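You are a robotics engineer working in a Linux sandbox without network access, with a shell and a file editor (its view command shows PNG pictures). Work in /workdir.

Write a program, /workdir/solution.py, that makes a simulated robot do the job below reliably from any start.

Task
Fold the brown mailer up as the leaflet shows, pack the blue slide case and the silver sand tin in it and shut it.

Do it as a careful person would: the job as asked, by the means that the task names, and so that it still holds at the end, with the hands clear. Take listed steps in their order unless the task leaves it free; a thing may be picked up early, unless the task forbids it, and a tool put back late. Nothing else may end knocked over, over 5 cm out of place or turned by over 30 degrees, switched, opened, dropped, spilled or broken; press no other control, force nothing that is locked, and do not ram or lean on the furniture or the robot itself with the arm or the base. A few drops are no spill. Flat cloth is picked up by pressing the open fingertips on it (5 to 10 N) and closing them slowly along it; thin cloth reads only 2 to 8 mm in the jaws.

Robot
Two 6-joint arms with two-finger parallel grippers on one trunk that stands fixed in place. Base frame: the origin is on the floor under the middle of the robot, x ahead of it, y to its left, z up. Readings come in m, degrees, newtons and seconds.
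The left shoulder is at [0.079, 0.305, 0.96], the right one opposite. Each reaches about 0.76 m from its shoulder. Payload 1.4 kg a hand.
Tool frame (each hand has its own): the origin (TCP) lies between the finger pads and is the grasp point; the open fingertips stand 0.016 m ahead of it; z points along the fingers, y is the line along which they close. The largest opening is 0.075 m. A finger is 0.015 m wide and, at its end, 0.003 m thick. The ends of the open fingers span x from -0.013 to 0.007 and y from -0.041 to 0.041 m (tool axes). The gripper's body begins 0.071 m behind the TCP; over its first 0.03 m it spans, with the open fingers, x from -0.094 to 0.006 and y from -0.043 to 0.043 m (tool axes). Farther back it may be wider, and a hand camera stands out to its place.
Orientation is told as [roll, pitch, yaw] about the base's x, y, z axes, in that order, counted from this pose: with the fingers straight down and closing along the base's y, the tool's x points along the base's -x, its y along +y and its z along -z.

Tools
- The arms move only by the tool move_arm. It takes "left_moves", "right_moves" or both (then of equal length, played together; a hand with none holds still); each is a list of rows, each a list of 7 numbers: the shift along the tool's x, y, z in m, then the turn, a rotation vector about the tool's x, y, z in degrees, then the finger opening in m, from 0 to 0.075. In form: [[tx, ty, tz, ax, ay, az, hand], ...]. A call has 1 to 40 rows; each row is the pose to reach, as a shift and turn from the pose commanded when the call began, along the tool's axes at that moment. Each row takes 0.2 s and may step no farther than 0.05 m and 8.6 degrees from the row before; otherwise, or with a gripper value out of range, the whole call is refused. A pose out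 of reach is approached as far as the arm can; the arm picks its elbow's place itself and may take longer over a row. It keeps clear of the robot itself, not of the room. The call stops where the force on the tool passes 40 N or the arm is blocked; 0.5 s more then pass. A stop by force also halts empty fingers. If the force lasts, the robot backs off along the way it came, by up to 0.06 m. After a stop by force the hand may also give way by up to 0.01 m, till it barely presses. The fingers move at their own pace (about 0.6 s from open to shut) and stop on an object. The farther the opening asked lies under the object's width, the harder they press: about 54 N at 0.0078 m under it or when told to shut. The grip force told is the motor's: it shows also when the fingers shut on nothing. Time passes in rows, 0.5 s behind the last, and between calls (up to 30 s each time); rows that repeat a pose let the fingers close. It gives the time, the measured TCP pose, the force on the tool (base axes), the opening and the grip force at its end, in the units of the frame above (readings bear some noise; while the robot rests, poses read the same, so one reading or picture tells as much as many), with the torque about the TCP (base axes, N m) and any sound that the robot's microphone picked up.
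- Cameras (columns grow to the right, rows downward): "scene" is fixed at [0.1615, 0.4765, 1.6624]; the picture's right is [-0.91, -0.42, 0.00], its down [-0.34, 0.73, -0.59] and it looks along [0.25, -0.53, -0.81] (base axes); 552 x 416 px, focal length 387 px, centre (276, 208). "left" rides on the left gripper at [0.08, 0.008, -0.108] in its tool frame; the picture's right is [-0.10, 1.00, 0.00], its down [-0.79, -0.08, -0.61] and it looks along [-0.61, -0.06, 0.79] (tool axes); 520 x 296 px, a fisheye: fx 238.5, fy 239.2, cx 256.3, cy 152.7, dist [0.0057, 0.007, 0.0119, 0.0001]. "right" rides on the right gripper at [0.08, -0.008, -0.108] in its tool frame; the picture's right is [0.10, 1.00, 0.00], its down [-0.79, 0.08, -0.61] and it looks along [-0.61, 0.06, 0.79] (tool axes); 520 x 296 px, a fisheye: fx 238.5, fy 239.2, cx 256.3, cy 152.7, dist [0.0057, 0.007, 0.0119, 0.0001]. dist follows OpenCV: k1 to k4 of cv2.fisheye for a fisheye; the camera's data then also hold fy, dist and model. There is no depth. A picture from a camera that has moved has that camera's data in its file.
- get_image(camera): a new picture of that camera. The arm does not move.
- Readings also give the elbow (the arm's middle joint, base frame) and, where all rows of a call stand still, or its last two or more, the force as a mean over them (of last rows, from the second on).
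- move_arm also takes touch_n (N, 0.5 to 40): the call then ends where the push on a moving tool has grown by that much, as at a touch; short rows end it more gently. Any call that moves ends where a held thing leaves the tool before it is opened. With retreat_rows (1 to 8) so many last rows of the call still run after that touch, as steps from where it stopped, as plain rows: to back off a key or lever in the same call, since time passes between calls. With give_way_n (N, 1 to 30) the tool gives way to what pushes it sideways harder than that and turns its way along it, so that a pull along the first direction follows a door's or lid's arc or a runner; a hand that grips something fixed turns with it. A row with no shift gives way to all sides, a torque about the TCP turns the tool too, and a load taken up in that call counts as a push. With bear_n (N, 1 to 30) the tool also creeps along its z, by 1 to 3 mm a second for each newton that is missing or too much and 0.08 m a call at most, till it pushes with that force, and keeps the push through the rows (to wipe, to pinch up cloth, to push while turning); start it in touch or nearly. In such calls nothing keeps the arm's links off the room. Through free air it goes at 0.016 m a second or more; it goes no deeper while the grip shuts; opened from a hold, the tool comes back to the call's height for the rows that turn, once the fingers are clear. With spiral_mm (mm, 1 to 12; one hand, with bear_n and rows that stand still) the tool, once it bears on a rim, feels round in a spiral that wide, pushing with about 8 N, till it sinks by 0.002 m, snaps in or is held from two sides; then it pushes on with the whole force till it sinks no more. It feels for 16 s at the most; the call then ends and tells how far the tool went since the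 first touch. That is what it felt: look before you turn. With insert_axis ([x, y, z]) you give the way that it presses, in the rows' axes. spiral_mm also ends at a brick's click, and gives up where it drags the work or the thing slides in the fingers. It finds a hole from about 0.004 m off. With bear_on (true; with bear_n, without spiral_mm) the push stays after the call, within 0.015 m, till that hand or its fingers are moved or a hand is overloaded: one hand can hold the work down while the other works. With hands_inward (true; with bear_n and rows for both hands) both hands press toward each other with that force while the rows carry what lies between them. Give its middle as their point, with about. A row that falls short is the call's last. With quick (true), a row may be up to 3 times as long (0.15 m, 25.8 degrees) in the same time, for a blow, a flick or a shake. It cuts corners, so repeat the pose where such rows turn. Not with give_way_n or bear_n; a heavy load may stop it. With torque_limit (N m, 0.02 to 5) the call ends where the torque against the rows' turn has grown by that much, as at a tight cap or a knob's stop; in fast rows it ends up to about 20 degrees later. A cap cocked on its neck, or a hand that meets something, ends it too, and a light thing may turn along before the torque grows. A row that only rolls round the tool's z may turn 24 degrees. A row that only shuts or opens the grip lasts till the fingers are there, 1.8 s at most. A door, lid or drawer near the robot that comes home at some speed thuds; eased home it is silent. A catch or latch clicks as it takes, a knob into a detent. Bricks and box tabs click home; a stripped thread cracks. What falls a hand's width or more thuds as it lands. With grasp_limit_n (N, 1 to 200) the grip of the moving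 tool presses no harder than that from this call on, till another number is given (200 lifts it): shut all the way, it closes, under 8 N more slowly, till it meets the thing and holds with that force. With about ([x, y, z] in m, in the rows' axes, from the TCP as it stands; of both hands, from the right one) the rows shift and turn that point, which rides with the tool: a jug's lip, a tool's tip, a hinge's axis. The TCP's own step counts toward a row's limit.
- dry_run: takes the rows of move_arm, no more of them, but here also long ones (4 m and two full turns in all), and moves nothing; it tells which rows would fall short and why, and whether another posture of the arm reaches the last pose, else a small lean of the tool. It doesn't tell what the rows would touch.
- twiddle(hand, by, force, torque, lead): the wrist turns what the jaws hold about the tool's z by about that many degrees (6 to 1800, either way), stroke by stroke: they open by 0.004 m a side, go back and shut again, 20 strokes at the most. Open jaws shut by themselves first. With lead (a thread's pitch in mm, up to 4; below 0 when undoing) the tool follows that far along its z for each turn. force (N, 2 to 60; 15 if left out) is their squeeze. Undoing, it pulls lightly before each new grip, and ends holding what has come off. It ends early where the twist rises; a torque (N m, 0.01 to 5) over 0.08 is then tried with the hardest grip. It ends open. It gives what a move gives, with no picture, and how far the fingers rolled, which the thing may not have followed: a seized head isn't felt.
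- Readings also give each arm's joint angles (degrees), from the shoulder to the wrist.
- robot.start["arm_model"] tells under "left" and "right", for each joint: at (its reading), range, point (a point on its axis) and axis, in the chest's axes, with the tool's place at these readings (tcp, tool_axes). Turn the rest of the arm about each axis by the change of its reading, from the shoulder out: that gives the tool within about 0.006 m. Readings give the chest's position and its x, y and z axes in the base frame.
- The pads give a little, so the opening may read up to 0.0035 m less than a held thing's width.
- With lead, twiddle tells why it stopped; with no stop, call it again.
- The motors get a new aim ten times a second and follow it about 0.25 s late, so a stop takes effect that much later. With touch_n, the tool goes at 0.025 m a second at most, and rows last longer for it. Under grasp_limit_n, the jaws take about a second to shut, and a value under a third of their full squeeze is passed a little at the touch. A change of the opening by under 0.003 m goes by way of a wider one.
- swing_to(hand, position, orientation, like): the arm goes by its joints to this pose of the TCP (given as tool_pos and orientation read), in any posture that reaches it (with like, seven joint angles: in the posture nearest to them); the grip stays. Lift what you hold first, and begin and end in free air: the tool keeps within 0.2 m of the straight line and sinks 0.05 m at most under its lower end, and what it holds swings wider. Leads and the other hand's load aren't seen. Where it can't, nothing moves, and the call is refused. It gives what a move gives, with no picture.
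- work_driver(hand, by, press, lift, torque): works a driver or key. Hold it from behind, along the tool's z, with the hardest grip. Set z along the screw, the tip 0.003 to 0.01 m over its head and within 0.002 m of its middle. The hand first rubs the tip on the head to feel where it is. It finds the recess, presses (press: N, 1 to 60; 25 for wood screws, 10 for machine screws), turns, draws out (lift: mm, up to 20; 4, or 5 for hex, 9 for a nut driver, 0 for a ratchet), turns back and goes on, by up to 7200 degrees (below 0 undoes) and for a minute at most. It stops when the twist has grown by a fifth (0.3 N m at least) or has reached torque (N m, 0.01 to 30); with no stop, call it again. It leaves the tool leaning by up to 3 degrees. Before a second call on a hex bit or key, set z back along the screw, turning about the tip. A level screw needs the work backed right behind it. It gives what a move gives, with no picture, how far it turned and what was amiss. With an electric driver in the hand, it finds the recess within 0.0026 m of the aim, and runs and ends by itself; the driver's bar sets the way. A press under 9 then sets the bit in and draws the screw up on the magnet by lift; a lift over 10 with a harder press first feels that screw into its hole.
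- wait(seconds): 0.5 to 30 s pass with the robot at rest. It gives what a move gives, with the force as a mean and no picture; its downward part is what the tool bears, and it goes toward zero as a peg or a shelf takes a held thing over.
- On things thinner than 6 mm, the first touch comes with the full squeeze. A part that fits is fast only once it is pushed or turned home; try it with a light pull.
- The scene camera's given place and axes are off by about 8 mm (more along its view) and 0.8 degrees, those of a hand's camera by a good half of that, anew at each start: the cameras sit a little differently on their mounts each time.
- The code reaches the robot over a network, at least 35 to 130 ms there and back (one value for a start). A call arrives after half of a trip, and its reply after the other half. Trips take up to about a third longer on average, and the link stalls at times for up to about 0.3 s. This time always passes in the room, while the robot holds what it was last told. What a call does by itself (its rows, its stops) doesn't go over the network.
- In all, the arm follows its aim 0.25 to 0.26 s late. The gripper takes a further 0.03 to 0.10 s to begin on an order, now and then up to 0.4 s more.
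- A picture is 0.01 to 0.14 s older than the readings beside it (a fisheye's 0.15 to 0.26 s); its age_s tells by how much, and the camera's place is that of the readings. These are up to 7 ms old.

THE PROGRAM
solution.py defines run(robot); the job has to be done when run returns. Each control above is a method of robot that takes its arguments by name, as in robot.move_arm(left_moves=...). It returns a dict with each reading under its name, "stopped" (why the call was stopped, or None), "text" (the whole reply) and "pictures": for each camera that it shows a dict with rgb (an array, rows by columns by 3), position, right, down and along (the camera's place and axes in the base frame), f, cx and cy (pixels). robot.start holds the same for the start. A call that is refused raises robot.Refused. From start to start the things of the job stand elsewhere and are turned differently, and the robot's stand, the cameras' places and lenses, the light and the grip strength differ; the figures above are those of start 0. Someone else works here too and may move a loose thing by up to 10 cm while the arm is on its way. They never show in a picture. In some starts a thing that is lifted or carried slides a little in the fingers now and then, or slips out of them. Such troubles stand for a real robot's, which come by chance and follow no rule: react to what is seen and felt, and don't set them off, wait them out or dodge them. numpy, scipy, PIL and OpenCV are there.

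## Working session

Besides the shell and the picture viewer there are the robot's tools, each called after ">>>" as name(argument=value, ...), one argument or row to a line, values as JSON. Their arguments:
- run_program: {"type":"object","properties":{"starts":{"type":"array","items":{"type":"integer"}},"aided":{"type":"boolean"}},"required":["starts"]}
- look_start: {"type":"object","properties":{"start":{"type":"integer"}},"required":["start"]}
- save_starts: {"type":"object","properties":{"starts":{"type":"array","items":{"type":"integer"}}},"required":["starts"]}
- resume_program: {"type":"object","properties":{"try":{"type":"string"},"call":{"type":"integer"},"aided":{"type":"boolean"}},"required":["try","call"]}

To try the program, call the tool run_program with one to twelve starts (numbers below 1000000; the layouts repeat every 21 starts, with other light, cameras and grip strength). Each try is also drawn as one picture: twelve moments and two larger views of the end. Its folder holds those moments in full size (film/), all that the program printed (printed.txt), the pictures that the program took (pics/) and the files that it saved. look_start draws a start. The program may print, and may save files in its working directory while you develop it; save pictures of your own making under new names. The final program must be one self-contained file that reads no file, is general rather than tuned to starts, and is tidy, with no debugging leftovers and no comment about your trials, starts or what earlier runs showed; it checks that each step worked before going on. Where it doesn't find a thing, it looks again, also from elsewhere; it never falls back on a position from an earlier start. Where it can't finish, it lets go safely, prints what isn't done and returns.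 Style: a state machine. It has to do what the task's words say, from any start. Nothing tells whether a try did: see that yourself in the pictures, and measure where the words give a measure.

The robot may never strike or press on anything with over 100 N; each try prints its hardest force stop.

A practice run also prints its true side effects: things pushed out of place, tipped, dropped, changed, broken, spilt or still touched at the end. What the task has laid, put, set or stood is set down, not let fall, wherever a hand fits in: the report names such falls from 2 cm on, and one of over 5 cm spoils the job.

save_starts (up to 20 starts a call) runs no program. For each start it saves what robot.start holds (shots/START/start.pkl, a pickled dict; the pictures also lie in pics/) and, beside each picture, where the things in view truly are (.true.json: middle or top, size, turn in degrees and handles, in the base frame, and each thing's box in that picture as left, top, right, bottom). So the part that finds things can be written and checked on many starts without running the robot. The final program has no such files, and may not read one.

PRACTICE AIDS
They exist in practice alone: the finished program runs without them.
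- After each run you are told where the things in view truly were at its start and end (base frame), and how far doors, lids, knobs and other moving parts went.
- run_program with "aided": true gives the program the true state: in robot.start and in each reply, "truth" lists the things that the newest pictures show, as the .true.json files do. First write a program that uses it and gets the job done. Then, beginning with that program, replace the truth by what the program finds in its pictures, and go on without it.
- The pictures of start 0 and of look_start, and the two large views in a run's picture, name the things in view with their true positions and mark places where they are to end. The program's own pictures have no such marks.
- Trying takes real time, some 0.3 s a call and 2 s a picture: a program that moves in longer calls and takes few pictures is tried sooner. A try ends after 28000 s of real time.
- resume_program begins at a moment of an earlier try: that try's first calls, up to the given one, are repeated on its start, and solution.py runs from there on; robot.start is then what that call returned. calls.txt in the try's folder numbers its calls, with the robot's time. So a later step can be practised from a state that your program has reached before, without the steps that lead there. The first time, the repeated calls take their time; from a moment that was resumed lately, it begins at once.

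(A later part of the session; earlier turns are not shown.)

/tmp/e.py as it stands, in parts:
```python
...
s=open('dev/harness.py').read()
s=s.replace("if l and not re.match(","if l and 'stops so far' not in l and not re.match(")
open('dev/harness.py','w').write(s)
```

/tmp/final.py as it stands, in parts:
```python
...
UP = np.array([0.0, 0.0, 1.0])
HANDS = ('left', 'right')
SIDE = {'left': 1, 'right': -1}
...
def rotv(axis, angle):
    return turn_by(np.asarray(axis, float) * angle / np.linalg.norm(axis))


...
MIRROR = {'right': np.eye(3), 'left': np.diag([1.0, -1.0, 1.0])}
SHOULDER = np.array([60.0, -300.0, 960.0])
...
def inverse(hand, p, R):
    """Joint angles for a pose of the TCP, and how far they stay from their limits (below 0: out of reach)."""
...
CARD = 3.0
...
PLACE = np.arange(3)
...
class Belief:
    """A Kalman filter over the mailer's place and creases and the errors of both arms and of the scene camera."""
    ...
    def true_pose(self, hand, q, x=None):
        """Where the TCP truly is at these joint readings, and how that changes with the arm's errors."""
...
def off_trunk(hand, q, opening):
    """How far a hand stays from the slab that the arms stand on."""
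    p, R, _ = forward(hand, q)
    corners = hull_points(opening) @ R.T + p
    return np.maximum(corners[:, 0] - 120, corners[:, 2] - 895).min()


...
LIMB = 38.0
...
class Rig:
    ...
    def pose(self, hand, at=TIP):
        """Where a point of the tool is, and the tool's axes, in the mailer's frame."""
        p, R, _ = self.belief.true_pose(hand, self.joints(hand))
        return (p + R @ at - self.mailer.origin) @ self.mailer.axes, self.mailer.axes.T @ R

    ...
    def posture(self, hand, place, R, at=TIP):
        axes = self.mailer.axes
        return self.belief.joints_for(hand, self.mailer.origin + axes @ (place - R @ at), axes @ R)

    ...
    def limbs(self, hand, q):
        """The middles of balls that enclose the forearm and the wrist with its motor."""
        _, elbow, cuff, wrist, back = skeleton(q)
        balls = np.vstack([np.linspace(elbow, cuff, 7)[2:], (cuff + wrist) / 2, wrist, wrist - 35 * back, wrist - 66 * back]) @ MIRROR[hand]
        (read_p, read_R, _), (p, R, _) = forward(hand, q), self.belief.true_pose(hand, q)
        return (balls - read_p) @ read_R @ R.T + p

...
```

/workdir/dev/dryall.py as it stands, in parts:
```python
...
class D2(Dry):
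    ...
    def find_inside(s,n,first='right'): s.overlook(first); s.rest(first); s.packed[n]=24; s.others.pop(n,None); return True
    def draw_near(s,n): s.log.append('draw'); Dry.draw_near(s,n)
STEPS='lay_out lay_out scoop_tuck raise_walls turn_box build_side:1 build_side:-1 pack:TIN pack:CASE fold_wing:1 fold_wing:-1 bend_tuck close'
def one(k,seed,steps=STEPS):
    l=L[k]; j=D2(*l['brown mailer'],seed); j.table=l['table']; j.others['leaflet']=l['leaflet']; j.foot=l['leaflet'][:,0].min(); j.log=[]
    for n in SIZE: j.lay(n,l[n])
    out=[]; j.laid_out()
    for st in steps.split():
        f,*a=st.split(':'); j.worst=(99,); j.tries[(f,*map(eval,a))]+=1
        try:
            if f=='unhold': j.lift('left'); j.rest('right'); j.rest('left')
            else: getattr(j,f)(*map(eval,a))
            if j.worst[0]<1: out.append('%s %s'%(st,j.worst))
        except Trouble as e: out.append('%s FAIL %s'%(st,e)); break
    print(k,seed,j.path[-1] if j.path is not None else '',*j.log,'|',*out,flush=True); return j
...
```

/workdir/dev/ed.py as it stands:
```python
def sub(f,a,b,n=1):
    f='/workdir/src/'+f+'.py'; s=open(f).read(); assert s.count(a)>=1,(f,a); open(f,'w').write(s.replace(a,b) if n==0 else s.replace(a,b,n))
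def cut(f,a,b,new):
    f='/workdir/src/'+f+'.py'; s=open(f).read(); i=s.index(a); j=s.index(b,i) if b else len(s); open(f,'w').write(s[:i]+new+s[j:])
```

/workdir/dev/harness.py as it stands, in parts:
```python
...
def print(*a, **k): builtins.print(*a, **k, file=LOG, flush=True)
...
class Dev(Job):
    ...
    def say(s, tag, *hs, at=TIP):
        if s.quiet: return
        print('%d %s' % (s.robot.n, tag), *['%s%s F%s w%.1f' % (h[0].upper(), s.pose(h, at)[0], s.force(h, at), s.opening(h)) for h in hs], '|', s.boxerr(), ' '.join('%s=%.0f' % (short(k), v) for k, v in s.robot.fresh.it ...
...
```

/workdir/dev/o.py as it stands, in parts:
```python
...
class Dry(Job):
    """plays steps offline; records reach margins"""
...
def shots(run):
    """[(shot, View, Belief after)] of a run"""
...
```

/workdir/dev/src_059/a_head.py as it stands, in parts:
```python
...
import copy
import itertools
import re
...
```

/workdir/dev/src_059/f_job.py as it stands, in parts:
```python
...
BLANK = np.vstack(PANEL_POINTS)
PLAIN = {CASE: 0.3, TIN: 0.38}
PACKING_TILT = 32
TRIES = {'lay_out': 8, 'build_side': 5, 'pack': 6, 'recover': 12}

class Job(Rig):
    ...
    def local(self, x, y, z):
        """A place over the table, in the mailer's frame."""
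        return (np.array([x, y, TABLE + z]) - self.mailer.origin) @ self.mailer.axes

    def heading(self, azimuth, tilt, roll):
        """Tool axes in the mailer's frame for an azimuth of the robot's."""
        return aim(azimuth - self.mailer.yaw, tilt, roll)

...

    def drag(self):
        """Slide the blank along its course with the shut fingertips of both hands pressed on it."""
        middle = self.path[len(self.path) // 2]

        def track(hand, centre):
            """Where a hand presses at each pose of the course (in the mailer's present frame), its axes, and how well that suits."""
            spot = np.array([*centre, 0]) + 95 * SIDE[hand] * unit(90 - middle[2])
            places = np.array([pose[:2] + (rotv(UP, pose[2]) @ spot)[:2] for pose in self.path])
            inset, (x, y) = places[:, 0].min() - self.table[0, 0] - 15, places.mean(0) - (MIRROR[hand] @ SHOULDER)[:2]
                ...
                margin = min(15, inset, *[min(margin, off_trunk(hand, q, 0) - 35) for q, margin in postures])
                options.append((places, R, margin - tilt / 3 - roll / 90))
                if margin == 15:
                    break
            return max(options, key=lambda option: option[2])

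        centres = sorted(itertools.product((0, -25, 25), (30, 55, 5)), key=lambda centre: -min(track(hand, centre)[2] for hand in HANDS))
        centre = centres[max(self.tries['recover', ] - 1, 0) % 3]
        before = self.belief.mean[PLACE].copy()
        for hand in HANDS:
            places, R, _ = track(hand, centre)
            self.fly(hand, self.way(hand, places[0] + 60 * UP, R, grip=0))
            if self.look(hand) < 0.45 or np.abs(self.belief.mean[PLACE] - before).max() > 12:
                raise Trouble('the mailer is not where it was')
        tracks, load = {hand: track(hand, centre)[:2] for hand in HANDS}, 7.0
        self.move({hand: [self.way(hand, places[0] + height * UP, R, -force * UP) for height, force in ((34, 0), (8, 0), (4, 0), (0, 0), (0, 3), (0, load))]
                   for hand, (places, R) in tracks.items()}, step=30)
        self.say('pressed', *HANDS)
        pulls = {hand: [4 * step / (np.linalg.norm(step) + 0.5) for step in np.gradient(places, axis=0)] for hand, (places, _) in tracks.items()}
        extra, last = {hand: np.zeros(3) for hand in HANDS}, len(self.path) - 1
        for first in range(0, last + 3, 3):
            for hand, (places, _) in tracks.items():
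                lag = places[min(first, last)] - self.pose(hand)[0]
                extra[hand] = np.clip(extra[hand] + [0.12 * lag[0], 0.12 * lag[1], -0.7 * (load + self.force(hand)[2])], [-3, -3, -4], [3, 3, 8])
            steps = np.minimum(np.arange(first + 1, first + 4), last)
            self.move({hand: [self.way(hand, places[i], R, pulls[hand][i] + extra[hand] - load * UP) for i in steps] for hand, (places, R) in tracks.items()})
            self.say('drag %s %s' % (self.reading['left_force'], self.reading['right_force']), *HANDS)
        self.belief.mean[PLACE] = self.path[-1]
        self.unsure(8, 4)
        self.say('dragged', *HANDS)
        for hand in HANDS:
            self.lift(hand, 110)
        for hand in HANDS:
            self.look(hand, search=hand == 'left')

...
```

```bash
cd /workdir; cat > /tmp/t.py <<'E'
exec(open('/workdir/dev/o.py').read())
for k in (0,2,3,4,5,6,9,11,14):
    d='/workdir/runs/059_start%d'%k; S={s['n']:s for s in pickle.load(open(d+'/shots.pkl','rb'))}
    L=open(d+'/log.txt').read().split('\n'); out=[]
    vec=lambda l:[np.array(list(map(float,m.split()))) for m in re.findall(r'[LRF]\[([^\]]*)\]',l)]
    err=lambda l:np.array(list(map(float,re.search(r'box err (\S+) (\S+) (\S+)',l).groups())))
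    for i,l in enumerate(L):
        if ' pressed L' in l and 'R[' in l and ' drag ' in L[i+1] and len(out)<3:
            n=int(l.split()[0]); j=i+1
            while ' drag ' in L[j]: j+=1
            e=L[j-1]; a,b=vec(l),vec(e); de=err(e)-err(l); s=''
            for h,hand,nn in ((0,'left',n-3),(2,'right',n-1)):
                sh=S[nn]; B=Belief(); B.__dict__.update(sh['post']); p,R,_=B.true_pose(hand,sh['view']['joints'])
                true=rotv(UP,-de[2])@np.r_[a[h][:2],0]-np.r_[de[:2],0]
                F=np.array([vec(x)[h+1] for x in L[i+1:j]]); mu=np.hypot(F[:,0],F[:,1])/-F[:,2]
                s+=' %s tilt %2.0f Rx,z %5.2f Ry,z %5.2f J6 %4.0f moved %3.0f slip %3.0f mu %.2f..%.2f N %.0f..%.0f|'%(hand[0],np.degrees(np.arccos(-R[2,2])),R[2,0],R[2,1],sh['view']['joints'][5],np.linalg.norm((b[h]-a[h])[:2]),np.linalg.norm(b[h][:2]-true[:2]),np.median(mu),mu.max(),-F[:,2].max(),-F[:,2].min())
            out.append(s); print(k,n,s)
E
python3 /tmp/t.py
```

```text
0 48  l tilt  8 Rx,z -0.00 Ry,z  0.14 J6  -73 moved 249 slip  23 mu 0.64..0.71 N 5..8| r tilt  3 Rx,z -0.05 Ry,z  0.00 J6  -19 moved 247 slip  26 mu 0.53..0.68 N 6..8|
2 44  l tilt  3 Rx,z -0.05 Ry,z -0.00 J6   11 moved 133 slip  61 mu 0.39..0.55 N 7..7| r tilt  3 Rx,z -0.05 Ry,z  0.00 J6   -3 moved 104 slip  10 mu 0.71..0.81 N 6..8|
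2 60  l tilt  3 Rx,z -0.05 Ry,z  0.00 J6    5 moved  66 slip  40 mu 0.69..0.72 N 7..8| r tilt  3 Rx,z -0.05 Ry,z -0.00 J6    3 moved   5 slip   2 mu 0.07..0.33 N 6..7|
2 72  l tilt  3 Rx,z -0.05 Ry,z  0.00 J6    4 moved  40 slip  29 mu 0.69..0.71 N 7..7| r tilt  3 Rx,z -0.05 Ry,z -0.00 J6    3 moved   3 slip   5 mu 0.26..0.26 N 7..7|
3 61  l tilt  3 Rx,z -0.05 Ry,z -0.01 J6    8 moved  77 slip  17 mu 0.77..0.84 N 6..6| r tilt  3 Rx,z -0.05 Ry,z  0.00 J6  -10 moved  57 slip  11 mu 0.51..0.56 N 6..7|
4 51  l tilt  3 Rx,z -0.04 Ry,z  0.04 J6  -46 moved   8 slip   7 mu 0.80..0.80 N 6..6| r tilt  3 Rx,z -0.05 Ry,z  0.00 J6    3 moved  10 slip   5 mu 0.63..0.63 N 7..7|
4 73  l tilt  6 Rx,z  0.10 Ry,z -0.05 J6   -2 moved  41 slip   7 mu 0.41..0.87 N 6..8| r tilt  7 Rx,z -0.10 Ry,z -0.07 J6    2 moved  56 slip  25 mu 0.49..0.57 N 7..8|
4 88  l tilt  6 Rx,z  0.10 Ry,z -0.05 J6   -2 moved  17 slip   8 mu 0.44..0.53 N 6..7| r tilt  7 Rx,z -0.10 Ry,z -0.07 J6   -0 moved   8 slip   3 mu 0.46..0.65 N 7..8|
5 57  l tilt  3 Rx,z  0.00 Ry,z  0.05 J6  -83 moved 127 slip  17 mu 1.01..1.29 N 5..6| r tilt  3 Rx,z -0.05 Ry,z  0.00 J6   -5 moved 137 slip  25 mu 0.52..0.61 N 7..8|
5 88  l tilt  3 Rx,z -0.05 Ry,z -0.00 J6   -2 moved  20 slip   4 mu 0.70..0.79 N 6..6| r tilt  3 Rx,z -0.05 Ry,z  0.01 J6    3 moved  22 slip   6 mu 0.51..0.60 N 7..7|
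6 32  l tilt  3 Rx,z -0.05 Ry,z -0.00 J6   -4 moved  17 slip  10 mu 1.05..1.07 N 6..7| r tilt  3 Rx,z -0.05 Ry,z  0.00 J6    1 moved   7 slip   5 mu 0.59..0.67 N 7..8|
6 44  l tilt  3 Rx,z -0.05 Ry,z  0.00 J6   -3 moved   9 slip   7 mu 0.87..0.98 N 6..6| r tilt  3 Rx,z -0.05 Ry,z  0.00 J6    1 moved   3 slip   2 mu 0.44..0.46 N 7..7|
6 55  l tilt  3 Rx,z -0.05 Ry,z  0.00 J6   -3 moved   8 slip   6 mu 0.72..0.76 N 7..7| r tilt  3 Rx,z -0.05 Ry,z -0.00 J6    1 moved   3 slip   2 mu 0.56..0.59 N 7..7|
9 32  l tilt  3 Rx,z -0.05 Ry,z  0.00 J6    2 moved  25 slip   5 mu 0.55..0.61 N 6..8| r tilt  3 Rx,z -0.05 Ry,z -0.00 J6   -4 moved 103 slip  45 mu 0.89..1.22 N 5..7|
9 100  l tilt  3 Rx,z -0.05 Ry,z -0.00 J6   -0 moved  21 slip   6 mu 0.65..0.66 N 7..7| r tilt  3 Rx,z -0.05 Ry,z -0.00 J6    1 moved  31 slip  15 mu 0.96..1.08 N 6..6|
9 112  l tilt  3 Rx,z -0.05 Ry,z -0.00 J6   -1 moved   7 slip   6 mu 0.77..0.85 N 7..7| r tilt  3 Rx,z -0.05 Ry,z  0.00 J6    2 moved   6 slip   4 mu 0.67..0.67 N 6..7|
11 46  l tilt  3 Rx,z -0.05 Ry,z -0.00 J6    1 moved  95 slip  37 mu 0.69..0.75 N 7..8| r tilt  3 Rx,z -0.06 Ry,z  0.00 J6    3 moved  34 slip  10 mu 0.52..0.59 N 6..7|
11 60  l tilt  3 Rx,z -0.05 Ry,z  0.00 J6   -0 moved  43 slip  24 mu 0.71..0.79 N 7..8| r tilt  3 Rx,z -0.06 Ry,z -0.00 J6    2 moved  10 slip   7 mu 0.52..0.52 N 6..7|
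11 72  l tilt  3 Rx,z -0.06 Ry,z -0.00 J6   -1 moved  16 slip  11 mu 0.74..0.79 N 7..7| r tilt  3 Rx,z -0.05 Ry,z -0.00 J6    2 moved   6 slip   6 mu 0.42..0.45 N 6..7|
14 59  l tilt  3 Rx,z -0.05 Ry,z  0.00 J6   -1 moved 115 slip  14 mu 0.59..0.67 N 6..7| r tilt  3 Rx,z -0.06 Ry,z -0.00 J6   11 moved 155 slip  52 mu 0.62..0.66 N 7..8|
14 77  l tilt  3 Rx,z -0.05 Ry,z  0.01 J6    2 moved  23 slip   7 mu 0.67..0.71 N 6..7| r tilt  3 Rx,z -0.05 Ry,z -0.00 J6    2 moved  39 slip  21 mu 0.78..0.84 N 7..7|
14 89  l tilt  3 Rx,z -0.05 Ry,z  0.00 J6    2 moved   7 slip   6 mu 0.65..0.65 N 6..7| r tilt  3 Rx,z -0.05 Ry,z -0.00 J6    2 moved  10 slip   5 mu 0.78..0.78 N 6..7|
```

```bash
cd /workdir; sed -i "s/for k in (0,2,3,4,5,6,9,11,14)/for k in (0,1,2,4,5,7,9,10,11,12,13,14)/; s/059_start/058_start/; s/len(out)<3/len(out)<4/" /tmp/t.py; python3 /tmp/t.py 2>&1 | cut -c1-220; grep -E "pressed|drag" runs/058_start1/log.txt | head -12 | sed 's/ w0\.[0-9]//g' | cut -c1-180
```

```text
1 45  l tilt 30 Rx,z -0.50 Ry,z -0.00 J6    0 moved  32 slip  25 mu 1.54..5.55 N 2..6| r tilt 30 Rx,z -0.49 Ry,z  0.00 J6    5 moved  95 slip   8 mu 0.55..0.57 N 19..23|
1 61  l tilt 30 Rx,z -0.50 Ry,z  0.00 J6   -1 moved  22 slip  17 mu 1.38..1.56 N 4..6| r tilt 30 Rx,z -0.50 Ry,z -0.00 J6   -0 moved  11 slip   4 mu 0.54..0.57 N 9..10|
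1 74  l tilt 30 Rx,z -0.50 Ry,z  0.01 J6   -0 moved   9 slip   8 mu 2.47..3.27 N 3..4| r tilt 30 Rx,z -0.50 Ry,z  0.01 J6   -0 moved   6 slip   6 mu 0.46..0.48 N 14..14|
1 87  l tilt 30 Rx,z -0.50 Ry,z  0.00 J6    0 moved  15 slip  15 mu 2.66..3.36 N 2..4| r tilt 30 Rx,z -0.50 Ry,z -0.00 J6   -1 moved   5 slip   5 mu 0.42..0.46 N 9..10|
2 47  l tilt 30 Rx,z -0.50 Ry,z -0.00 J6   12 moved   8 slip   8 mu 0.67..0.67 N 12..12| r tilt 30 Rx,z -0.50 Ry,z  0.00 J6   -2 moved   6 slip   7 mu 0.77..0.77 N 7..7|
7 71  l tilt 30 Rx,z -0.49 Ry,z  0.00 J6   -7 moved 196 slip  80 mu 2.27..5.56 N 1..4| r tilt 30 Rx,z -0.50 Ry,z  0.00 J6    1 moved  40 slip   6 mu 0.49..0.76 N 6..8|
7 89  l tilt 30 Rx,z -0.49 Ry,z  0.01 J6   -6 moved  72 slip  27 mu 1.75..2.49 N 3..5| r tilt 30 Rx,z -0.50 Ry,z  0.00 J6   -1 moved  34 slip   7 mu 0.57..0.67 N 8..8|
7 103  l tilt 30 Rx,z -0.50 Ry,z  0.01 J6   -3 moved  18 slip  18 mu 3.88..5.39 N 2..3| r tilt 30 Rx,z -0.50 Ry,z  0.00 J6   -2 moved   4 slip   3 mu 0.52..0.54 N 12..12|
7 116  l tilt 30 Rx,z -0.50 Ry,z  0.00 J6   -2 moved  20 slip  10 mu 1.81..2.08 N 4..5| r tilt 30 Rx,z -0.50 Ry,z -0.00 J6   -3 moved  11 slip   5 mu 0.66..0.69 N 8..8|
9 32  l tilt 30 Rx,z -0.50 Ry,z  0.00 J6    2 moved  27 slip   5 mu 0.72..1.13 N 6..10| r tilt 30 Rx,z -0.50 Ry,z -0.00 J6   -4 moved 125 slip  47 mu 1.36..8.94 N -2..1|
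11 46  l tilt 30 Rx,z -0.50 Ry,z  0.00 J6    1 moved  36 slip   5 mu 0.55..0.56 N 15..17| r tilt 30 Rx,z -0.50 Ry,z  0.00 J6    3 moved  19 slip   8 mu 1.57..1.60 N 4..5|
12 45  l tilt 30 Rx,z -0.50 Ry,z -0.00 J6   -2 moved  45 slip  31 mu 0.47..0.55 N 6..9| r tilt 30 Rx,z -0.49 Ry,z -0.00 J6   10 moved 120 slip   9 mu 0.56..0.56 N 12..13|
12 60  l tilt 30 Rx,z -0.50 Ry,z  0.00 J6   -2 moved  28 slip  10 mu 0.94..1.33 N 6..9| r tilt 30 Rx,z -0.50 Ry,z -0.00 J6    2 moved  13 slip   6 mu 0.37..0.47 N 9..10|
12 73  l tilt 30 Rx,z -0.50 Ry,z  0.01 J6   -1 moved   7 slip   7 mu 1.51..1.98 N 4..6| r tilt 30 Rx,z -0.50 Ry,z  0.00 J6    2 moved   2 slip   2 mu 0.49..0.49 N 14..14|
14 65  l tilt 30 Rx,z -0.50 Ry,z  0.00 J6    0 moved  11 slip   6 mu 1.77..1.77 N 4..4| r tilt 30 Rx,z -0.50 Ry,z  0.00 J6    9 moved  11 slip   5 mu 0.56..0.56 N 12..12|
45 pressed L[ 35.4 -58.5   3.5] F[ -1.1  -0.3 -12.6] R[-32.4 121.6   3.5] F[ -0.4  -2.9 -15.8] | box err -2 -5 -0.3 
46 drag [3.9, -3.1, 18.0] [-16.7, -3.3, 31.1] L[ 41.3 -57.9   0.9] F[ 6.3  1.  -5. ] R[-36.9 122.    1.4] F[ -6.6  -9.  -21.6] | box err -2 -5 -0.3 
47 drag [5.4, -2.6, 12.2] [-16.5, -3.4, 30.5] L[ 48.  -60.6   1.3] F[ 7.4  3.2 -1.8] R[-51.4 105.5   2.5] F[ -6.7  -9.9 -23.2] | box err -2 6 -6.3 
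48 drag [7.6, 1.1, 12.1] [-15.2, -2.2, 34.5] L[ 56.1 -60.4   1.4] F[ 6.5  5.2 -1.5] R[-66.9  87.2   1.7] F[ -6.5  -9.5 -20.3] | box err -2 17 -14.3 
49 drag [6.7, 1.5, 10.2] [-15.8, -5.4, 32.1] L[ 63.8 -55.2   1.8] F[ 4.7  5.7 -4.8] R[-83.7  64.2   2.1] F[ -5.5  -9.3 -19. ] | box err -1 27 -23.3 
50 drag [6.3, 2.0, 11.3] [-13.7, -6.2, 29.4] L[ 66.3 -50.2   2.1] F[ 3.1  5.7 -6.5] R[-93.6  48.3   3.6] F[ -5.  -10.4 -21.1] | box err -1 34 -28.3 
52 dragged L[ 33.5 -60.    2.1] F[ 5.4  2.4 -7.1] R[-49.9 116.5   6.4] F[ 1.5  0.4 -0.6] | box err 10 9 10.0 
61 pressed L[ 10.5 -65.4   3.2] F[ -1.1   0.5 -12.3] R[ -7.  127.2   2.6] F[ -0.6  -0.7 -10.8] | box err -4 -2 0.1 
62 drag [5.4, 4.3, 12.7] [-10.0, 1.9, 20.4] L[ 15.7 -59.4   3.2] F[ 5.9  3.8 -4.5] R[-13.1 131.2   3. ] F[-4.6  1.9 -8.8] | box err -4 -4 -0.9 
63 drag [7.2, 2.7, 11.5] [-8.6, 2.8, 22.1] L[ 28.1 -51.7   2.5] F[ 6.1  3.4 -5.8] R[-15.3 134.    2.6] F[ -4.2   3.2 -10.1] | box err -4 -6 -2.9 
65 dragged L[  8.  -65.4   1.6] F[ 7.   2.1 -5. ] R[ -5.7 124.2   2.5] F[-4.7  3.9 -9.7] | box err 7 5 7.0 
74 pressed L[  6.1 -43.    3.2] F[ -1.2   0.9 -12.4] R[ -2.3 150.    2.7] F[-0.3 -0.1 -9.9] | box err -4 -1 -0.1 
```

```bash
cd /workdir; cat > /tmp/e.py <<'E'
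exec(open('/workdir/dev/ed.py').read())
cut('f_job',"    def drag(self):","        before = self.belief.mean[PLACE].copy()\n        for hand in HANDS:\n            places",'''    def track(self, hand, spot, poses):
        """Where a hand presses on a spot of the blank at each pose (in the mailer's present frame), its axes, and how well that suits."""
        places = np.array([pose[:2] + (rotv(UP, pose[2]) @ [*spot, 0])[:2] for pose in poses])
        inset, (x, y) = places[:, 0].min() - self.table[0, 0] - 15, places.mean(0) - (MIRROR[hand] @ SHOULDER)[:2]
        places, options = np.array([self.local(*place, CARD) for place in places]), []
        # Upright fingers are best: tilted ones dig in when they are pushed ahead.
        for tilt, roll in itertools.product((3, 8, 14, 22), (0, 45, 90)):
            R = self.heading(np.degrees(np.arctan2(y, x)), tilt, 180 - SIDE[hand] * roll)
            postures = [self.posture(hand, place, R) for place in places[[0, len(places) // 2, -1]]]
            margin = min(15, *[min(margin, off_trunk(hand, q, 0) - 35) for q, margin in postures])
            options.append((places, R, min(margin, inset) - tilt / 3 - roll / 90))
            if margin == 15:
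                break
        return max(options, key=lambda option: option[2])

    def drag(self):
        """Slide the blank along a stretch of its course, with the shut fingertips of both hands pressed on flaps far apart."""
        poses = self.path[:len(self.path) // 2 + 1] if abs(self.path[-1, 2] - self.path[0, 2]) > 50 else self.path
        across = {spot: np.array([(rotv(UP, pose[2]) @ [*spot, 0])[1] for pose in poses]) for spot in PRESS_SPOTS}
        pairs = {(a, b): (across[a] - across[b]).min() for a, b in itertools.permutations(PRESS_SPOTS, 2)}
        track = functools.cache(lambda hand, spot: self.track(hand, spot, poses))
        pairs = sorted((pair for pair in pairs if pairs[pair] > 215),
                       key=lambda pair: -min(track(*press)[2] for press in zip(HANDS, pair)) - min(pairs[pair], 320) / 15)
        spots = dict(zip(HANDS, pairs[max(self.tries['recover', ] - 1, 0) % 3]))
''')
s=open('src/f_job.py').read()
s=s.replace("places, R, _ = track(hand, centre)","places, R, _ = track(hand, spots[hand])")
s=s.replace("tracks, load = {hand: track(hand, centre)[:2] for hand in HANDS}, 7.0","tracks, load = {hand: self.track(hand, spots[hand], poses)[:2] for hand in HANDS}, 9.0\n        self.say('spots %s' % spots)")
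s=s.replace("pulls = {hand: [4 * step","pulls = {hand: [0.6 * load * step")
s=s.replace("for hand in HANDS}, len(self.path) - 1","for hand in HANDS}, len(poses) - 1")
s=s.replace("self.belief.mean[PLACE] = self.path[-1]\n","self.belief.mean[PLACE] = poses[-1]\n")
s=s.replace("PLAIN = {","PRESS_SPOTS = [(side * x, y) for x, y in ((190, 0), (122, 0), (112, -82), (112, 82), (106, 174), (35, -88), (35, 250)) for side in (-1, 1)]\nPLAIN = {")
s=s.replace("'lay_out': 8","'lay_out': 10")
open('src/f_job.py','w').write(s)
sub('a_head',"import itertools","import functools\nimport itertools")
s=open('dev/dryall.py').read()
s=s.replace("""    def draw_near(s,n)""","""    def say(s,t,*a,**k):
        if t.startswith('spots'): s.log.append(re.sub("'left': |'right': |spots| ",'',t))
    def move(s,ways,*a,**k):
        Dry.move(s,ways,*a,**k); d=cdist(*[s.limbs(h,inverse(h,*s.command[h][:2])[0]) for h in HANDS]).min()-2*LIMB
        if d<s.arms[0]: s.arms=(round(d),)
    arms=(999,)
    def draw_near(s,n)""")
s=s.replace("j.worst=(99,); j.tries","j.worst=(99,); j.arms=(999,); j.tries").replace("        except Trouble as e: out.append('%s FAIL","            if j.arms[0]<45: out.append('%s arms %s'%(st,j.arms[0]))\n        except Trouble as e: out.append('%s FAIL")
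s=s.replace("STEPS='lay_out lay_out ","STEPS='lay_out lay_out lay_out ")
open('dev/dryall.py','w').write(s)
E
python3 /tmp/e.py; rm /tmp/d_*; (for r in 'range(0,10)' 'range(10,20)'; do timeout 500 python3 dev/dryall.py "$r" '[1]' > /tmp/d_$(echo $r | tr -dc 0-9).txt 2>&1 & done; wait); cat /tmp/d_*.txt | cut -c1-330
```

```text
0 100 [ 440.   50. -180.] b(l,14,20) {(-112,-82),(35,250)} s(r,-27,32) b(l,0,32) | build_side:-1 arms 24
1 101 [368.  50. 180.] s(r,78,20) {(35,-88),(-106,174)} s(r,-16,32) b(l,76,32) | build_side:-1 arms 24
2 102 [ 404.   50. -180.] b(l,-87,0) {(-112,-82),(106,174)} {(-35,-88),(35,250)} s(r,-12,32) b(l,0,32) | build_side:-1 arms 24
3 103 [ 384.   50. -180.] b(l,-104,0) s(r,33,0) {(-112,-82),(35,250)} s(r,-22,32) b(l,0,32) | build_side:-1 arms 24
4 104 [440. -50.   0.] b(l,-36,0) {(-106,174),(112,-82)} {(-35,250),(35,-88)} s(r,-21,32) b(l,0,32) | build_side:-1 arms 24
5 105 [440. -50.   0.] b(l,-35,20) {(-35,250),(35,-88)} s(r,-14,32) b(l,0,32) | build_side:-1 arms 29
6 106 [440.  50. 180.] {(112,-82),(-35,250)} s(r,-10,32) b(l,46,32) | build_side:-1 arms 23
7 107 [432.  50. 180.] b(l,64,0) s(r,4,0) {(122,0),(-106,174)} {(112,-82),(-35,250)} s(r,-16,32) b(l,0,32) | build_side:-1 arms 23
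8 108 [440. -50.   0.] b- draw b(l,-70,20) s- draw s(r,12,32) {(-112,82),(112,-82)} {(-35,250),(112,-82)} s(r,-14,32) b(l,0,32) | build_side:-1 arms 30
9 109 [344. -50.   0.] {(106,174),(-112,-82)} {(35,250),(-112,-82)} s(r,-1,32) b(l,-61,32) | build_side:-1 arms 28
10 110 [432. -50.   0.] b(l,76,0) {(-106,174),(190,0)} {(-35,250),(112,-82)} s(r,-2,32) b(l,0,32) | build_side:-1 arms 24
11 111 [440. -50.   0.] b(l,63,0) {(106,174),(-35,-88)} s(r,-9,32) b(l,0,32) | build_side:-1 arms 28
12 112 [404.  50. 180.] s(r,10,0) {(112,-82),(-35,250)} s(r,-16,32) b(l,80,32) | build_side:-1 arms 26
13 113 [420. -50.   0.] b(l,17,0) s(r,-9,0) {(-106,174),(190,0)} {(-35,250),(112,-82)} s(r,-19,32) b(l,0,32) | build_side:-1 arms 23
14 114 [440. -50.  -0.] b(l,-6,0) s(r,7,20) {(-106,174),(190,0)} {(-35,250),(112,-82)} s(r,-16,32) b(l,0,32) | build_side:-1 arms 23
15 115 [ 440.   50. -180.] b(l,-19,32) {(-112,-82),(112,82)} {(-112,-82),(35,250)} s(r,-7,32) b(l,0,32) | build_side:-1 arms 27
16 116 [440. -50.   0.] s(r,18,0) {(-35,250),(-112,-82)} s(r,-16,32) b(l,34,32) | build_side:-1 arms 27
17 117 [312. -50.   0.] b(l,-23,20) {(-106,174),(190,0)} {(-35,250),(112,-82)} s(r,-46,32) b(l,0,32) | build_side:-1 arms 24
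18 118 [ 424.   50. -180.] b(l,7,0) s(r,-10,0) {(-112,-82),(106,174)} {(-35,-88),(35,250)} s(r,-16,32) b(l,0,32) | build_side:-1 arms 25
19 119 [352. -50.   0.] s(r,6,0) {(-106,174),(112,-82)} {(-35,250),(112,-82)} s(r,-16,32) b(l,-66,32) | build_side:-1 arms 23
```

```bash
cd /workdir; sed -n '/CHECKPOINT.*build_side_-1/,$p' runs/059_start5/log.txt | sed 's/hand out of reach, approached as far as the arm can//' | cut -c1-190 | head -60
```

```text
CHECKPOINT 210build_side_-1 call 210 t=454 cpu=25 wall=623
212 look right 0.55 box err 3 8 -0.2 tuck=14(+1~1)
214 pinched R[ 38.2 -53.7  41. ] F[-1.3  0.2 -3.6] w2.9 | box err 3 6 -0.2 
216 hold R[ 41.  -54.8  40. ] F[-0.4 -0.1 -6.2] w2.4 | box err 2 7 0.0 
218 look left 0.83 box err 3 6 0.3 
219 swept L[-52.   35.6  18.3] F[-0.2  0.6  0.4] w0.1 | box err -0 4 2.3 back=83 w-=-7 be-=145
221 look left 0.73 box err 0 6 -0.5 w-=-1(+1~0) be-=79(-2~1)
223 look left 0.83 box err 0 6 -0.4 
224 swept L[-52.8 -35.   17.3] F[-0.6 -0.6  1. ] w0.1 | box err 1 6 -0.4 fe-=157
226 look left 0.81 box err 1 6 -0.3 fe-=86(-3~2)
228 look left 0.77 box err 1 6 -0.2 
229 tipped R[ 46.7 -53.9  45.8] F[-1.6 -0.  -3.1] w2.5 | box err -1 7 -0.2 TILT 6 z10 
231 under L[-204.    -4.9    9.2] F[-1.2 -0.3  1.4] w0.1 R[ 42.8 -56.1  39.8] F[-1.2  0.1 -8.4] w2.5 | box err -2 8 0.8 o-=7 top-=4 i-=4
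232 up L[-114.4   -5.1   85.6] F[-0.3 -0.3 -0.4] w70.0 R[ 43.  -56.   39.6] F[-1.1 -0.  -8.2] w2.5 | box err -2 8 0.8 fe-=89 be-=88 o-=81 top-=6 i-=5
234 over L[-72.5  -1.1  14.5] F[-0.5 -1.4  1.6] w29.0 | box err -2 8 0.8 be-=90 o-=90 top-=89 i-=71
235 pinch L[-82.4  -0.5  14.3] F[-0.3 -1.9  2.2] w8.4 R[ 43.  -56.1  39.6] F[-1.1  0.1 -8.2] w2.5 | box err -2 7 0.8 top-=68 i-=112
   SOUND 236 ['left : row 3 (row 3: the arm would meet the other arm; short by 0.004 m and 3.0']
236 TROUBLE the robot stopped: left  | box err -2 7 0.8 top-=71 i-=108
build_side: the robot stopped: left 
   SOUND 238 ['left : row 1 (row 1: the arm would meet the other arm; short by 0.01 m and 0.0 ']
   SOUND 239 ['left : row 1 (row 1: the arm would meet the other arm; short by 0.011 m and 0.0']
   SOUND 241 ['right : row 4 (row 4: the arm would meet the other arm; short by 0.004 m and 0.']
CHECKPOINT 252build_side_-1 call 252 t=570 cpu=35 wall=836
254 look left 0.68 box err 3 7 0.4 fe-=90(-6~1) be-=90(-11~1)
256 slid L[-86.9  -7.3  10.1] F[ 0.4  0.  -0.3] w12.9 | box err 1 11 2.4 top-=74 i-=105
258 slid L[-86.8  -6.5  10.7] F[ 0.7  0.2 -0.9] w12.8 | box err 1 9 1.4 top-=77 i-=103
260 slid L[-87.7  -6.7  10.1] F[ 0.6 -0.2  0.1] w12.9 | box err 2 9 1.4 
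263 free L[-88.5 -32.1  94.8] F[ 0.5 -0.1  0.5] w33.9 | box err 3 9 2.4 
   SOUND 266 ['heard: click, click']
266 press L[-83.2  -3.1  66.9] F[ 0.3  0.7 -8.5] w0.0 | box err 3 7 0.4 top-=87 i-=94
268 look left 0.86 box err 2 8 0.5 
CHECKPOINT 270pack_silversandtin call 270 t=615 cpu=37 wall=899
272 look right 0.87 box err 1 8 0.4 
   SOUND 273 ["right : row 2 (row 2: the arm would meet the robot's body; short by 0.008 m and"]
273 TROUBLE the robot stopped: right  | box err 1 8 0.4 
pack: the robot stopped: right 
CHECKPOINT 283pack_silversandtin call 283 t=655 cpu=39 wall=938
285 look right 0.89 box err 1 7 0.1 
   SOUND 286 ["right : row 2 (row 2: the arm would meet the robot's body; short by 0.01 m and "]
286 TROUBLE the robot stopped: right  | box err 1 7 0.1 
pack: the robot stopped: right 
CHECKPOINT 296pack_silversandtin call 296 t=696 cpu=40 wall=977
298 look right 0.88 box err 0 8 -0.2 
   SOUND 299 ["right : row 2 (row 2: the arm would meet the robot's body; short by 0.011 m and"]
299 TROUBLE the robot stopped: right  | box err 0 8 -0.2 
pack: the robot stopped: right 
CHECKPOINT 309pack_silversandtin call 309 t=736 cpu=42 wall=1014
311 look right 0.84 box err 1 7 -0.2 
   SOUND 312 ["right : row 2 (row 2: the arm would meet the robot's body; short by 0.009 m and"]
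312 TROUBLE the robot stopped: right  | box err 1 7 -0.2 
pack: the robot stopped: right 
CHECKPOINT 322pack_silversandtin call 322 t=776 cpu=43 wall=1051
324 look right 0.87 box err 1 8 -0.1 
   SOUND 325 ["right : row 2 (row 2: the arm would meet the robot's body; short by 0.011 m and"]
325 TROUBLE the robot stopped: right  | box err 1 8 -0.1 
pack: the robot stopped: right 
CHECKPOINT 335pack_silversandtin call 335 t=816 cpu=45 wall=1088
337 look right 0.88 box err 0 8 -0.2 
   SOUND 338 ["right : row 2 (row 2: the arm would meet the robot's body; short by 0.01 m and "]
338 TROUBLE the robot stopped: right  | box err 0 8 -0.2 
```

```bash
cd /workdir; for k in 0 9 2 6; do echo "== $k"; sed -n '/CHECKPOINT [0-9]*close/,$p' runs/059_start$k/log.txt | sed '/end lean/q' | sed 's/ w0\.[0-9]//g; s/box err/b/; s/\[ */[/g; s/  */ /g' | cut -c1-190 ; done
```

```text
== 0
CHECKPOINT 335close call 335 t=734 cpu=31 wall=1067
337 look left 0.57 b 2 9 -0.2 back=83(+5~0) lid=1(-7~1)
340 holding L[-88.3 -26.1 61.9] F[-2.2 -0. -15.1] | b 2 9 -0.2 
342 look right 0.95 b 2 9 -0.3 back=83(+5~0) lid=1(-7~1)
344 close R[-40.3 -12.9 124.4] F[-0. 1.4 -2.7] w54.0 L[-80. -27.2 68.9] F[-2.7 -1.4 -14.6] | b 2 9 -0.3 back=88 lid=40 tuck=84
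345 look left 0.49 b 2 9 -0.3 
345 seen [40. 82.] needed 106 told [40. 82.] | b 2 9 -0.3 
346 close R[-40.1 -14.2 115.2] F[-0.7 2.7 -4.4] w46.1 L[-80.1 -27.3 68.9] F[-2.7 -1.8 -14.7] | b 2 9 -0.3 lid=46 tuck=102
347 look left 0.50 b 2 9 -0.3 lid=46(+5~6) tuck=102(-4~7)
347 seen [48. 98.] needed 106 told [48. 98.] | b 2 9 -0.3 
348 close R[-40.3 -11.9 113.1] F[-0.7 2.8 -3.4] w42.7 L[-80.1 -27.3 68.9] F[-2.7 -1.9 -14.7] | b 1 9 -0.3 tuck=112
349 look left 0.55 b 1 9 -0.3 lid=46(+5~6) tuck=112(-6~7)
349 seen [48. 106.] needed 106 told [48. 106.] | b 1 9 -0.3 
350 in R[-40.1 -20.8 93.4] F[-2.3 5.3 -6.2] w42.2 L[-79.9 -27.4 68.9] F[-3.1 -2.3 -14.5] | b 1 8 -0.3 lid=61 tuck=116
351 pressed R[-43.3 -32.1 75.5] F[-0.1 -1.6 -2.5] w62.2 L[-81.2 -26.5 68.1] F[-1.6 -0.2 -15. ] | b 1 8 -0.3 lid=88 tuck=90
361 end lean 87 {'back': 89, 'lid': 88, 'tuck': 87} | b 1 8 -0.3 
== 9
CHECKPOINT 367close call 367 t=803 cpu=34 wall=1210
369 look left 0.76 b 0 -7 -0.7 back=84(+4~0) lid=-1(-6~1) top-=87(+3~2) w+=94(-4~2)
372 holding L[-92.7 -23.4 61.3] F[3.4 0.6 -18.2] | b 0 -7 -0.7 TILT 1 z2 
374 look right 0.69 b 0 -7 -0.7 back=84(+4~0) lid=-1(-6~1) w+=94(-4~2)
376 close R[-39.3 -13. 123.8] F[-0.2 2.3 -2.3] w54.8 L[-82.6 -26. 68.2] F[0.5 -1.2 -16.2] | b 0 -7 -0.7 back=91 lid=38 tuck=85
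377 look left 0.50 b 0 -7 -0.7 back=91(-4~3) lid=38(+6~6) w+=94(-4~2)
377 seen [40. 82.] needed 106 told [40. 82.] | b 0 -7 -0.7 
378 close R[-39.1 -14.6 110.9] F[0.5 2.8 -1.8] w46.9 L[-82.5 -26. 68.3] F[0.7 -1.3 -16.2] | b 0 -7 -0.7 lid=46 tuck=106
379 look left 0.50 b 0 -7 -0.7 back=91(-4~3) lid=46(+5~6) tuck=106(-8~7) w+=94(-4~2)
379 seen [48. 98.] needed 106 told [48. 98.] | b 0 -7 -0.7 
380 close R[-39.3 -12.9 108.2] F[1.3 2.2 0.3] w43.1 L[-82.1 -26.1 68.2] F[0.5 -1. -15.9] | b 0 -7 -0.7 tuck=114
381 look left 0.51 b 0 -7 -0.7 back=91(-4~3) lid=46(+5~6) tuck=114(-8~7) w+=94(-4~2)
381 seen [48. 106.] needed 106 told [48. 106.] | b 0 -7 -0.7 
382 in R[-39. -19.3 89. ] F[0.3 2.2 -0.4] w42.8 L[-82.1 -26.4 68. ] F[0.1 -1.7 -15.7] | b 0 -7 -0.7 lid=58 tuck=120
383 pressed R[-41.7 -31.9 74.2] F[0.5 -1.5 -2.1] w62.6 L[-82.9 -23.3 69.3] F[2.1 0.4 -17. ] | b 0 -7 -0.7 lid=88 tuck=92
393 end lean 92 {'back': 92, 'lid': 89, 'tuck': 87} | b 1 -6 0.1 
== 2
CHECKPOINT 365close call 365 t=711 cpu=29 wall=1148
367 look left 0.81 b 1 5 -0.8 
371 holding L[-88.8 -24. 61.6] F[-1.6 -0.4 -15.3] | b 1 5 -0.8 
373 look right 0.86 b 1 5 -0.7 
375 close R[-39.4 -8.8 122.9] F[0.1 2.3 -1.8] w54.8 L[-80.7 -25.4 68.5] F[-0.8 -1.1 -15. ] | b -0 5 -0.7 back=87 lid=44 tuck=83
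376 look left 0.55 b -0 5 -0.7 
376 seen [40. 82.] needed 106 told [40. 82.] | b -0 5 -0.7 
377 close R[-39.4 -17.1 104.1] F[0.3 2.9 -1.3] w49.9 L[-80.9 -26.2 68.2] F[-1.2 -2.1 -15. ] | b -0 5 -0.7 lid=56 tuck=94
378 look left 0.67 b -4 -2 -0.5 tuck=94(+8~1)
378 seen [51.4 101.7] needed 107 told [48. 98.] | b -4 -2 -0.5 
379 close R[-36.4 -10.4 106. ] F[-0.2 1.9 -1.4] w45.5 L[-79.1 -18.7 68.3] F[-5.1 -3.9 -12.9] | b -4 -2 -0.5 
380 look left 0.66 b -5 -2 -0.5 tuck=95(+8~1)
380 seen [51.5 103.4] needed 108 told [44.6 103.3] | b -5 -2 -0.5 
381 close R[-36.2 -9.4 107.5] F[-0.1 2. -1.3] w43.8 L[-79.9 -18.5 68.3] F[-3.9 -3.7 -13.4] | b -5 -2 -0.5 tuck=97
382 look left 0.57 b -6 -2 -0.4 tuck=97(+7~1)
382 seen [50.8 104.7] needed 106 told [41.1 107.9] | b -6 -2 -0.4 
383 in R[-37.5 -15.7 95.3] F[-1.4 3.5 -3.6] w44.8 L[-78.6 -18.6 68. ] F[-5.6 -4. -12.2] | b -5 -2 -0.4 TILT 1 z1 lid=63
384 pressed R[-39.8 -38.1 77.5] F[-2.3 -0.8 -5.5] w61.7 L[-79. -17.5 68.6] F[-4.5 -2.2 -12.8] | b -5 -2 -0.4 lid=89 tuck=33
394 end lean 47 {'back': 88, 'lid': 49, 'tuck': 55} | b -1 4 0.0 lid=50 tuck=45
== 6
CHECKPOINT 351close call 351 t=697 cpu=39 wall=1081
353 look left 0.73 b 2 -10 -0.6 
356 holding L[-89.4 -25.5 62.7] F[0.4 0.1 -16.7] | b 2 -10 -0.6 
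358 look right 0.69 b 2 -10 -0.6 
360 close R[-41. -10.3 123. ] F[0.7 2.2 -1.7] w54.1 L[-80.4 -26.6 70. ] F[-0.4 -1.1 -15.8] | b 2 -10 -0.6 back=91 lid=37 tuck=88
361 look left 0.48 b 2 -10 -0.6 back=91(-4~3) lid=37(+6~6) tuck=88(-6~7)
361 seen [40. 82.] needed 106 told [40. 82.] | b 2 -10 -0.6 
362 close R[-40.6 -16.4 105.2] F[0.6 2.7 -1.7] w49.9 L[-80. -26.8 70. ] F[-1. -1.8 -15.4] | b 2 -10 -0.6 lid=48 tuck=102
363 look left 0.51 b 2 -10 -0.6 back=91(-4~3) tuck=102(-4~7)
363 seen [48. 98.] needed 106 told [48. 98.] | b 2 -10 -0.6 
364 close R[-40.1 -12. 104.6] F[0.4 2. -1.2] w45.8 L[-80. -26.8 70. ] F[-1. -1.7 -15.4] | b 2 -10 -0.6 lid=45 tuck=114
365 look left 0.51 b 2 -10 -0.6 back=91(-4~3) lid=45(+6~6) tuck=114(-8~7)
365 seen [48. 106.] needed 106 told [48. 106.] | b 2 -10 -0.6 
366 in R[-40.5 -17.5 86.1] F[-1.3 3.2 -3. ] w45.1 L[-80. -27. 70.1] F[-0.9 -2.1 -15.5] | b 2 -10 -0.6 lid=58 tuck=120
367 pressed R[-42. -36.5 76.1] F[-0.4 -1.1 -3.7] w61.6 L[-83.2 -26.1 67.4] F[1.2 -0.3 -16. ] | b 1 -10 -1.6 lid=85 tuck=57
377 end lean 49 {'back': 91, 'lid': 48, 'tuck': 60} | b 1 -11 -0.4 
```

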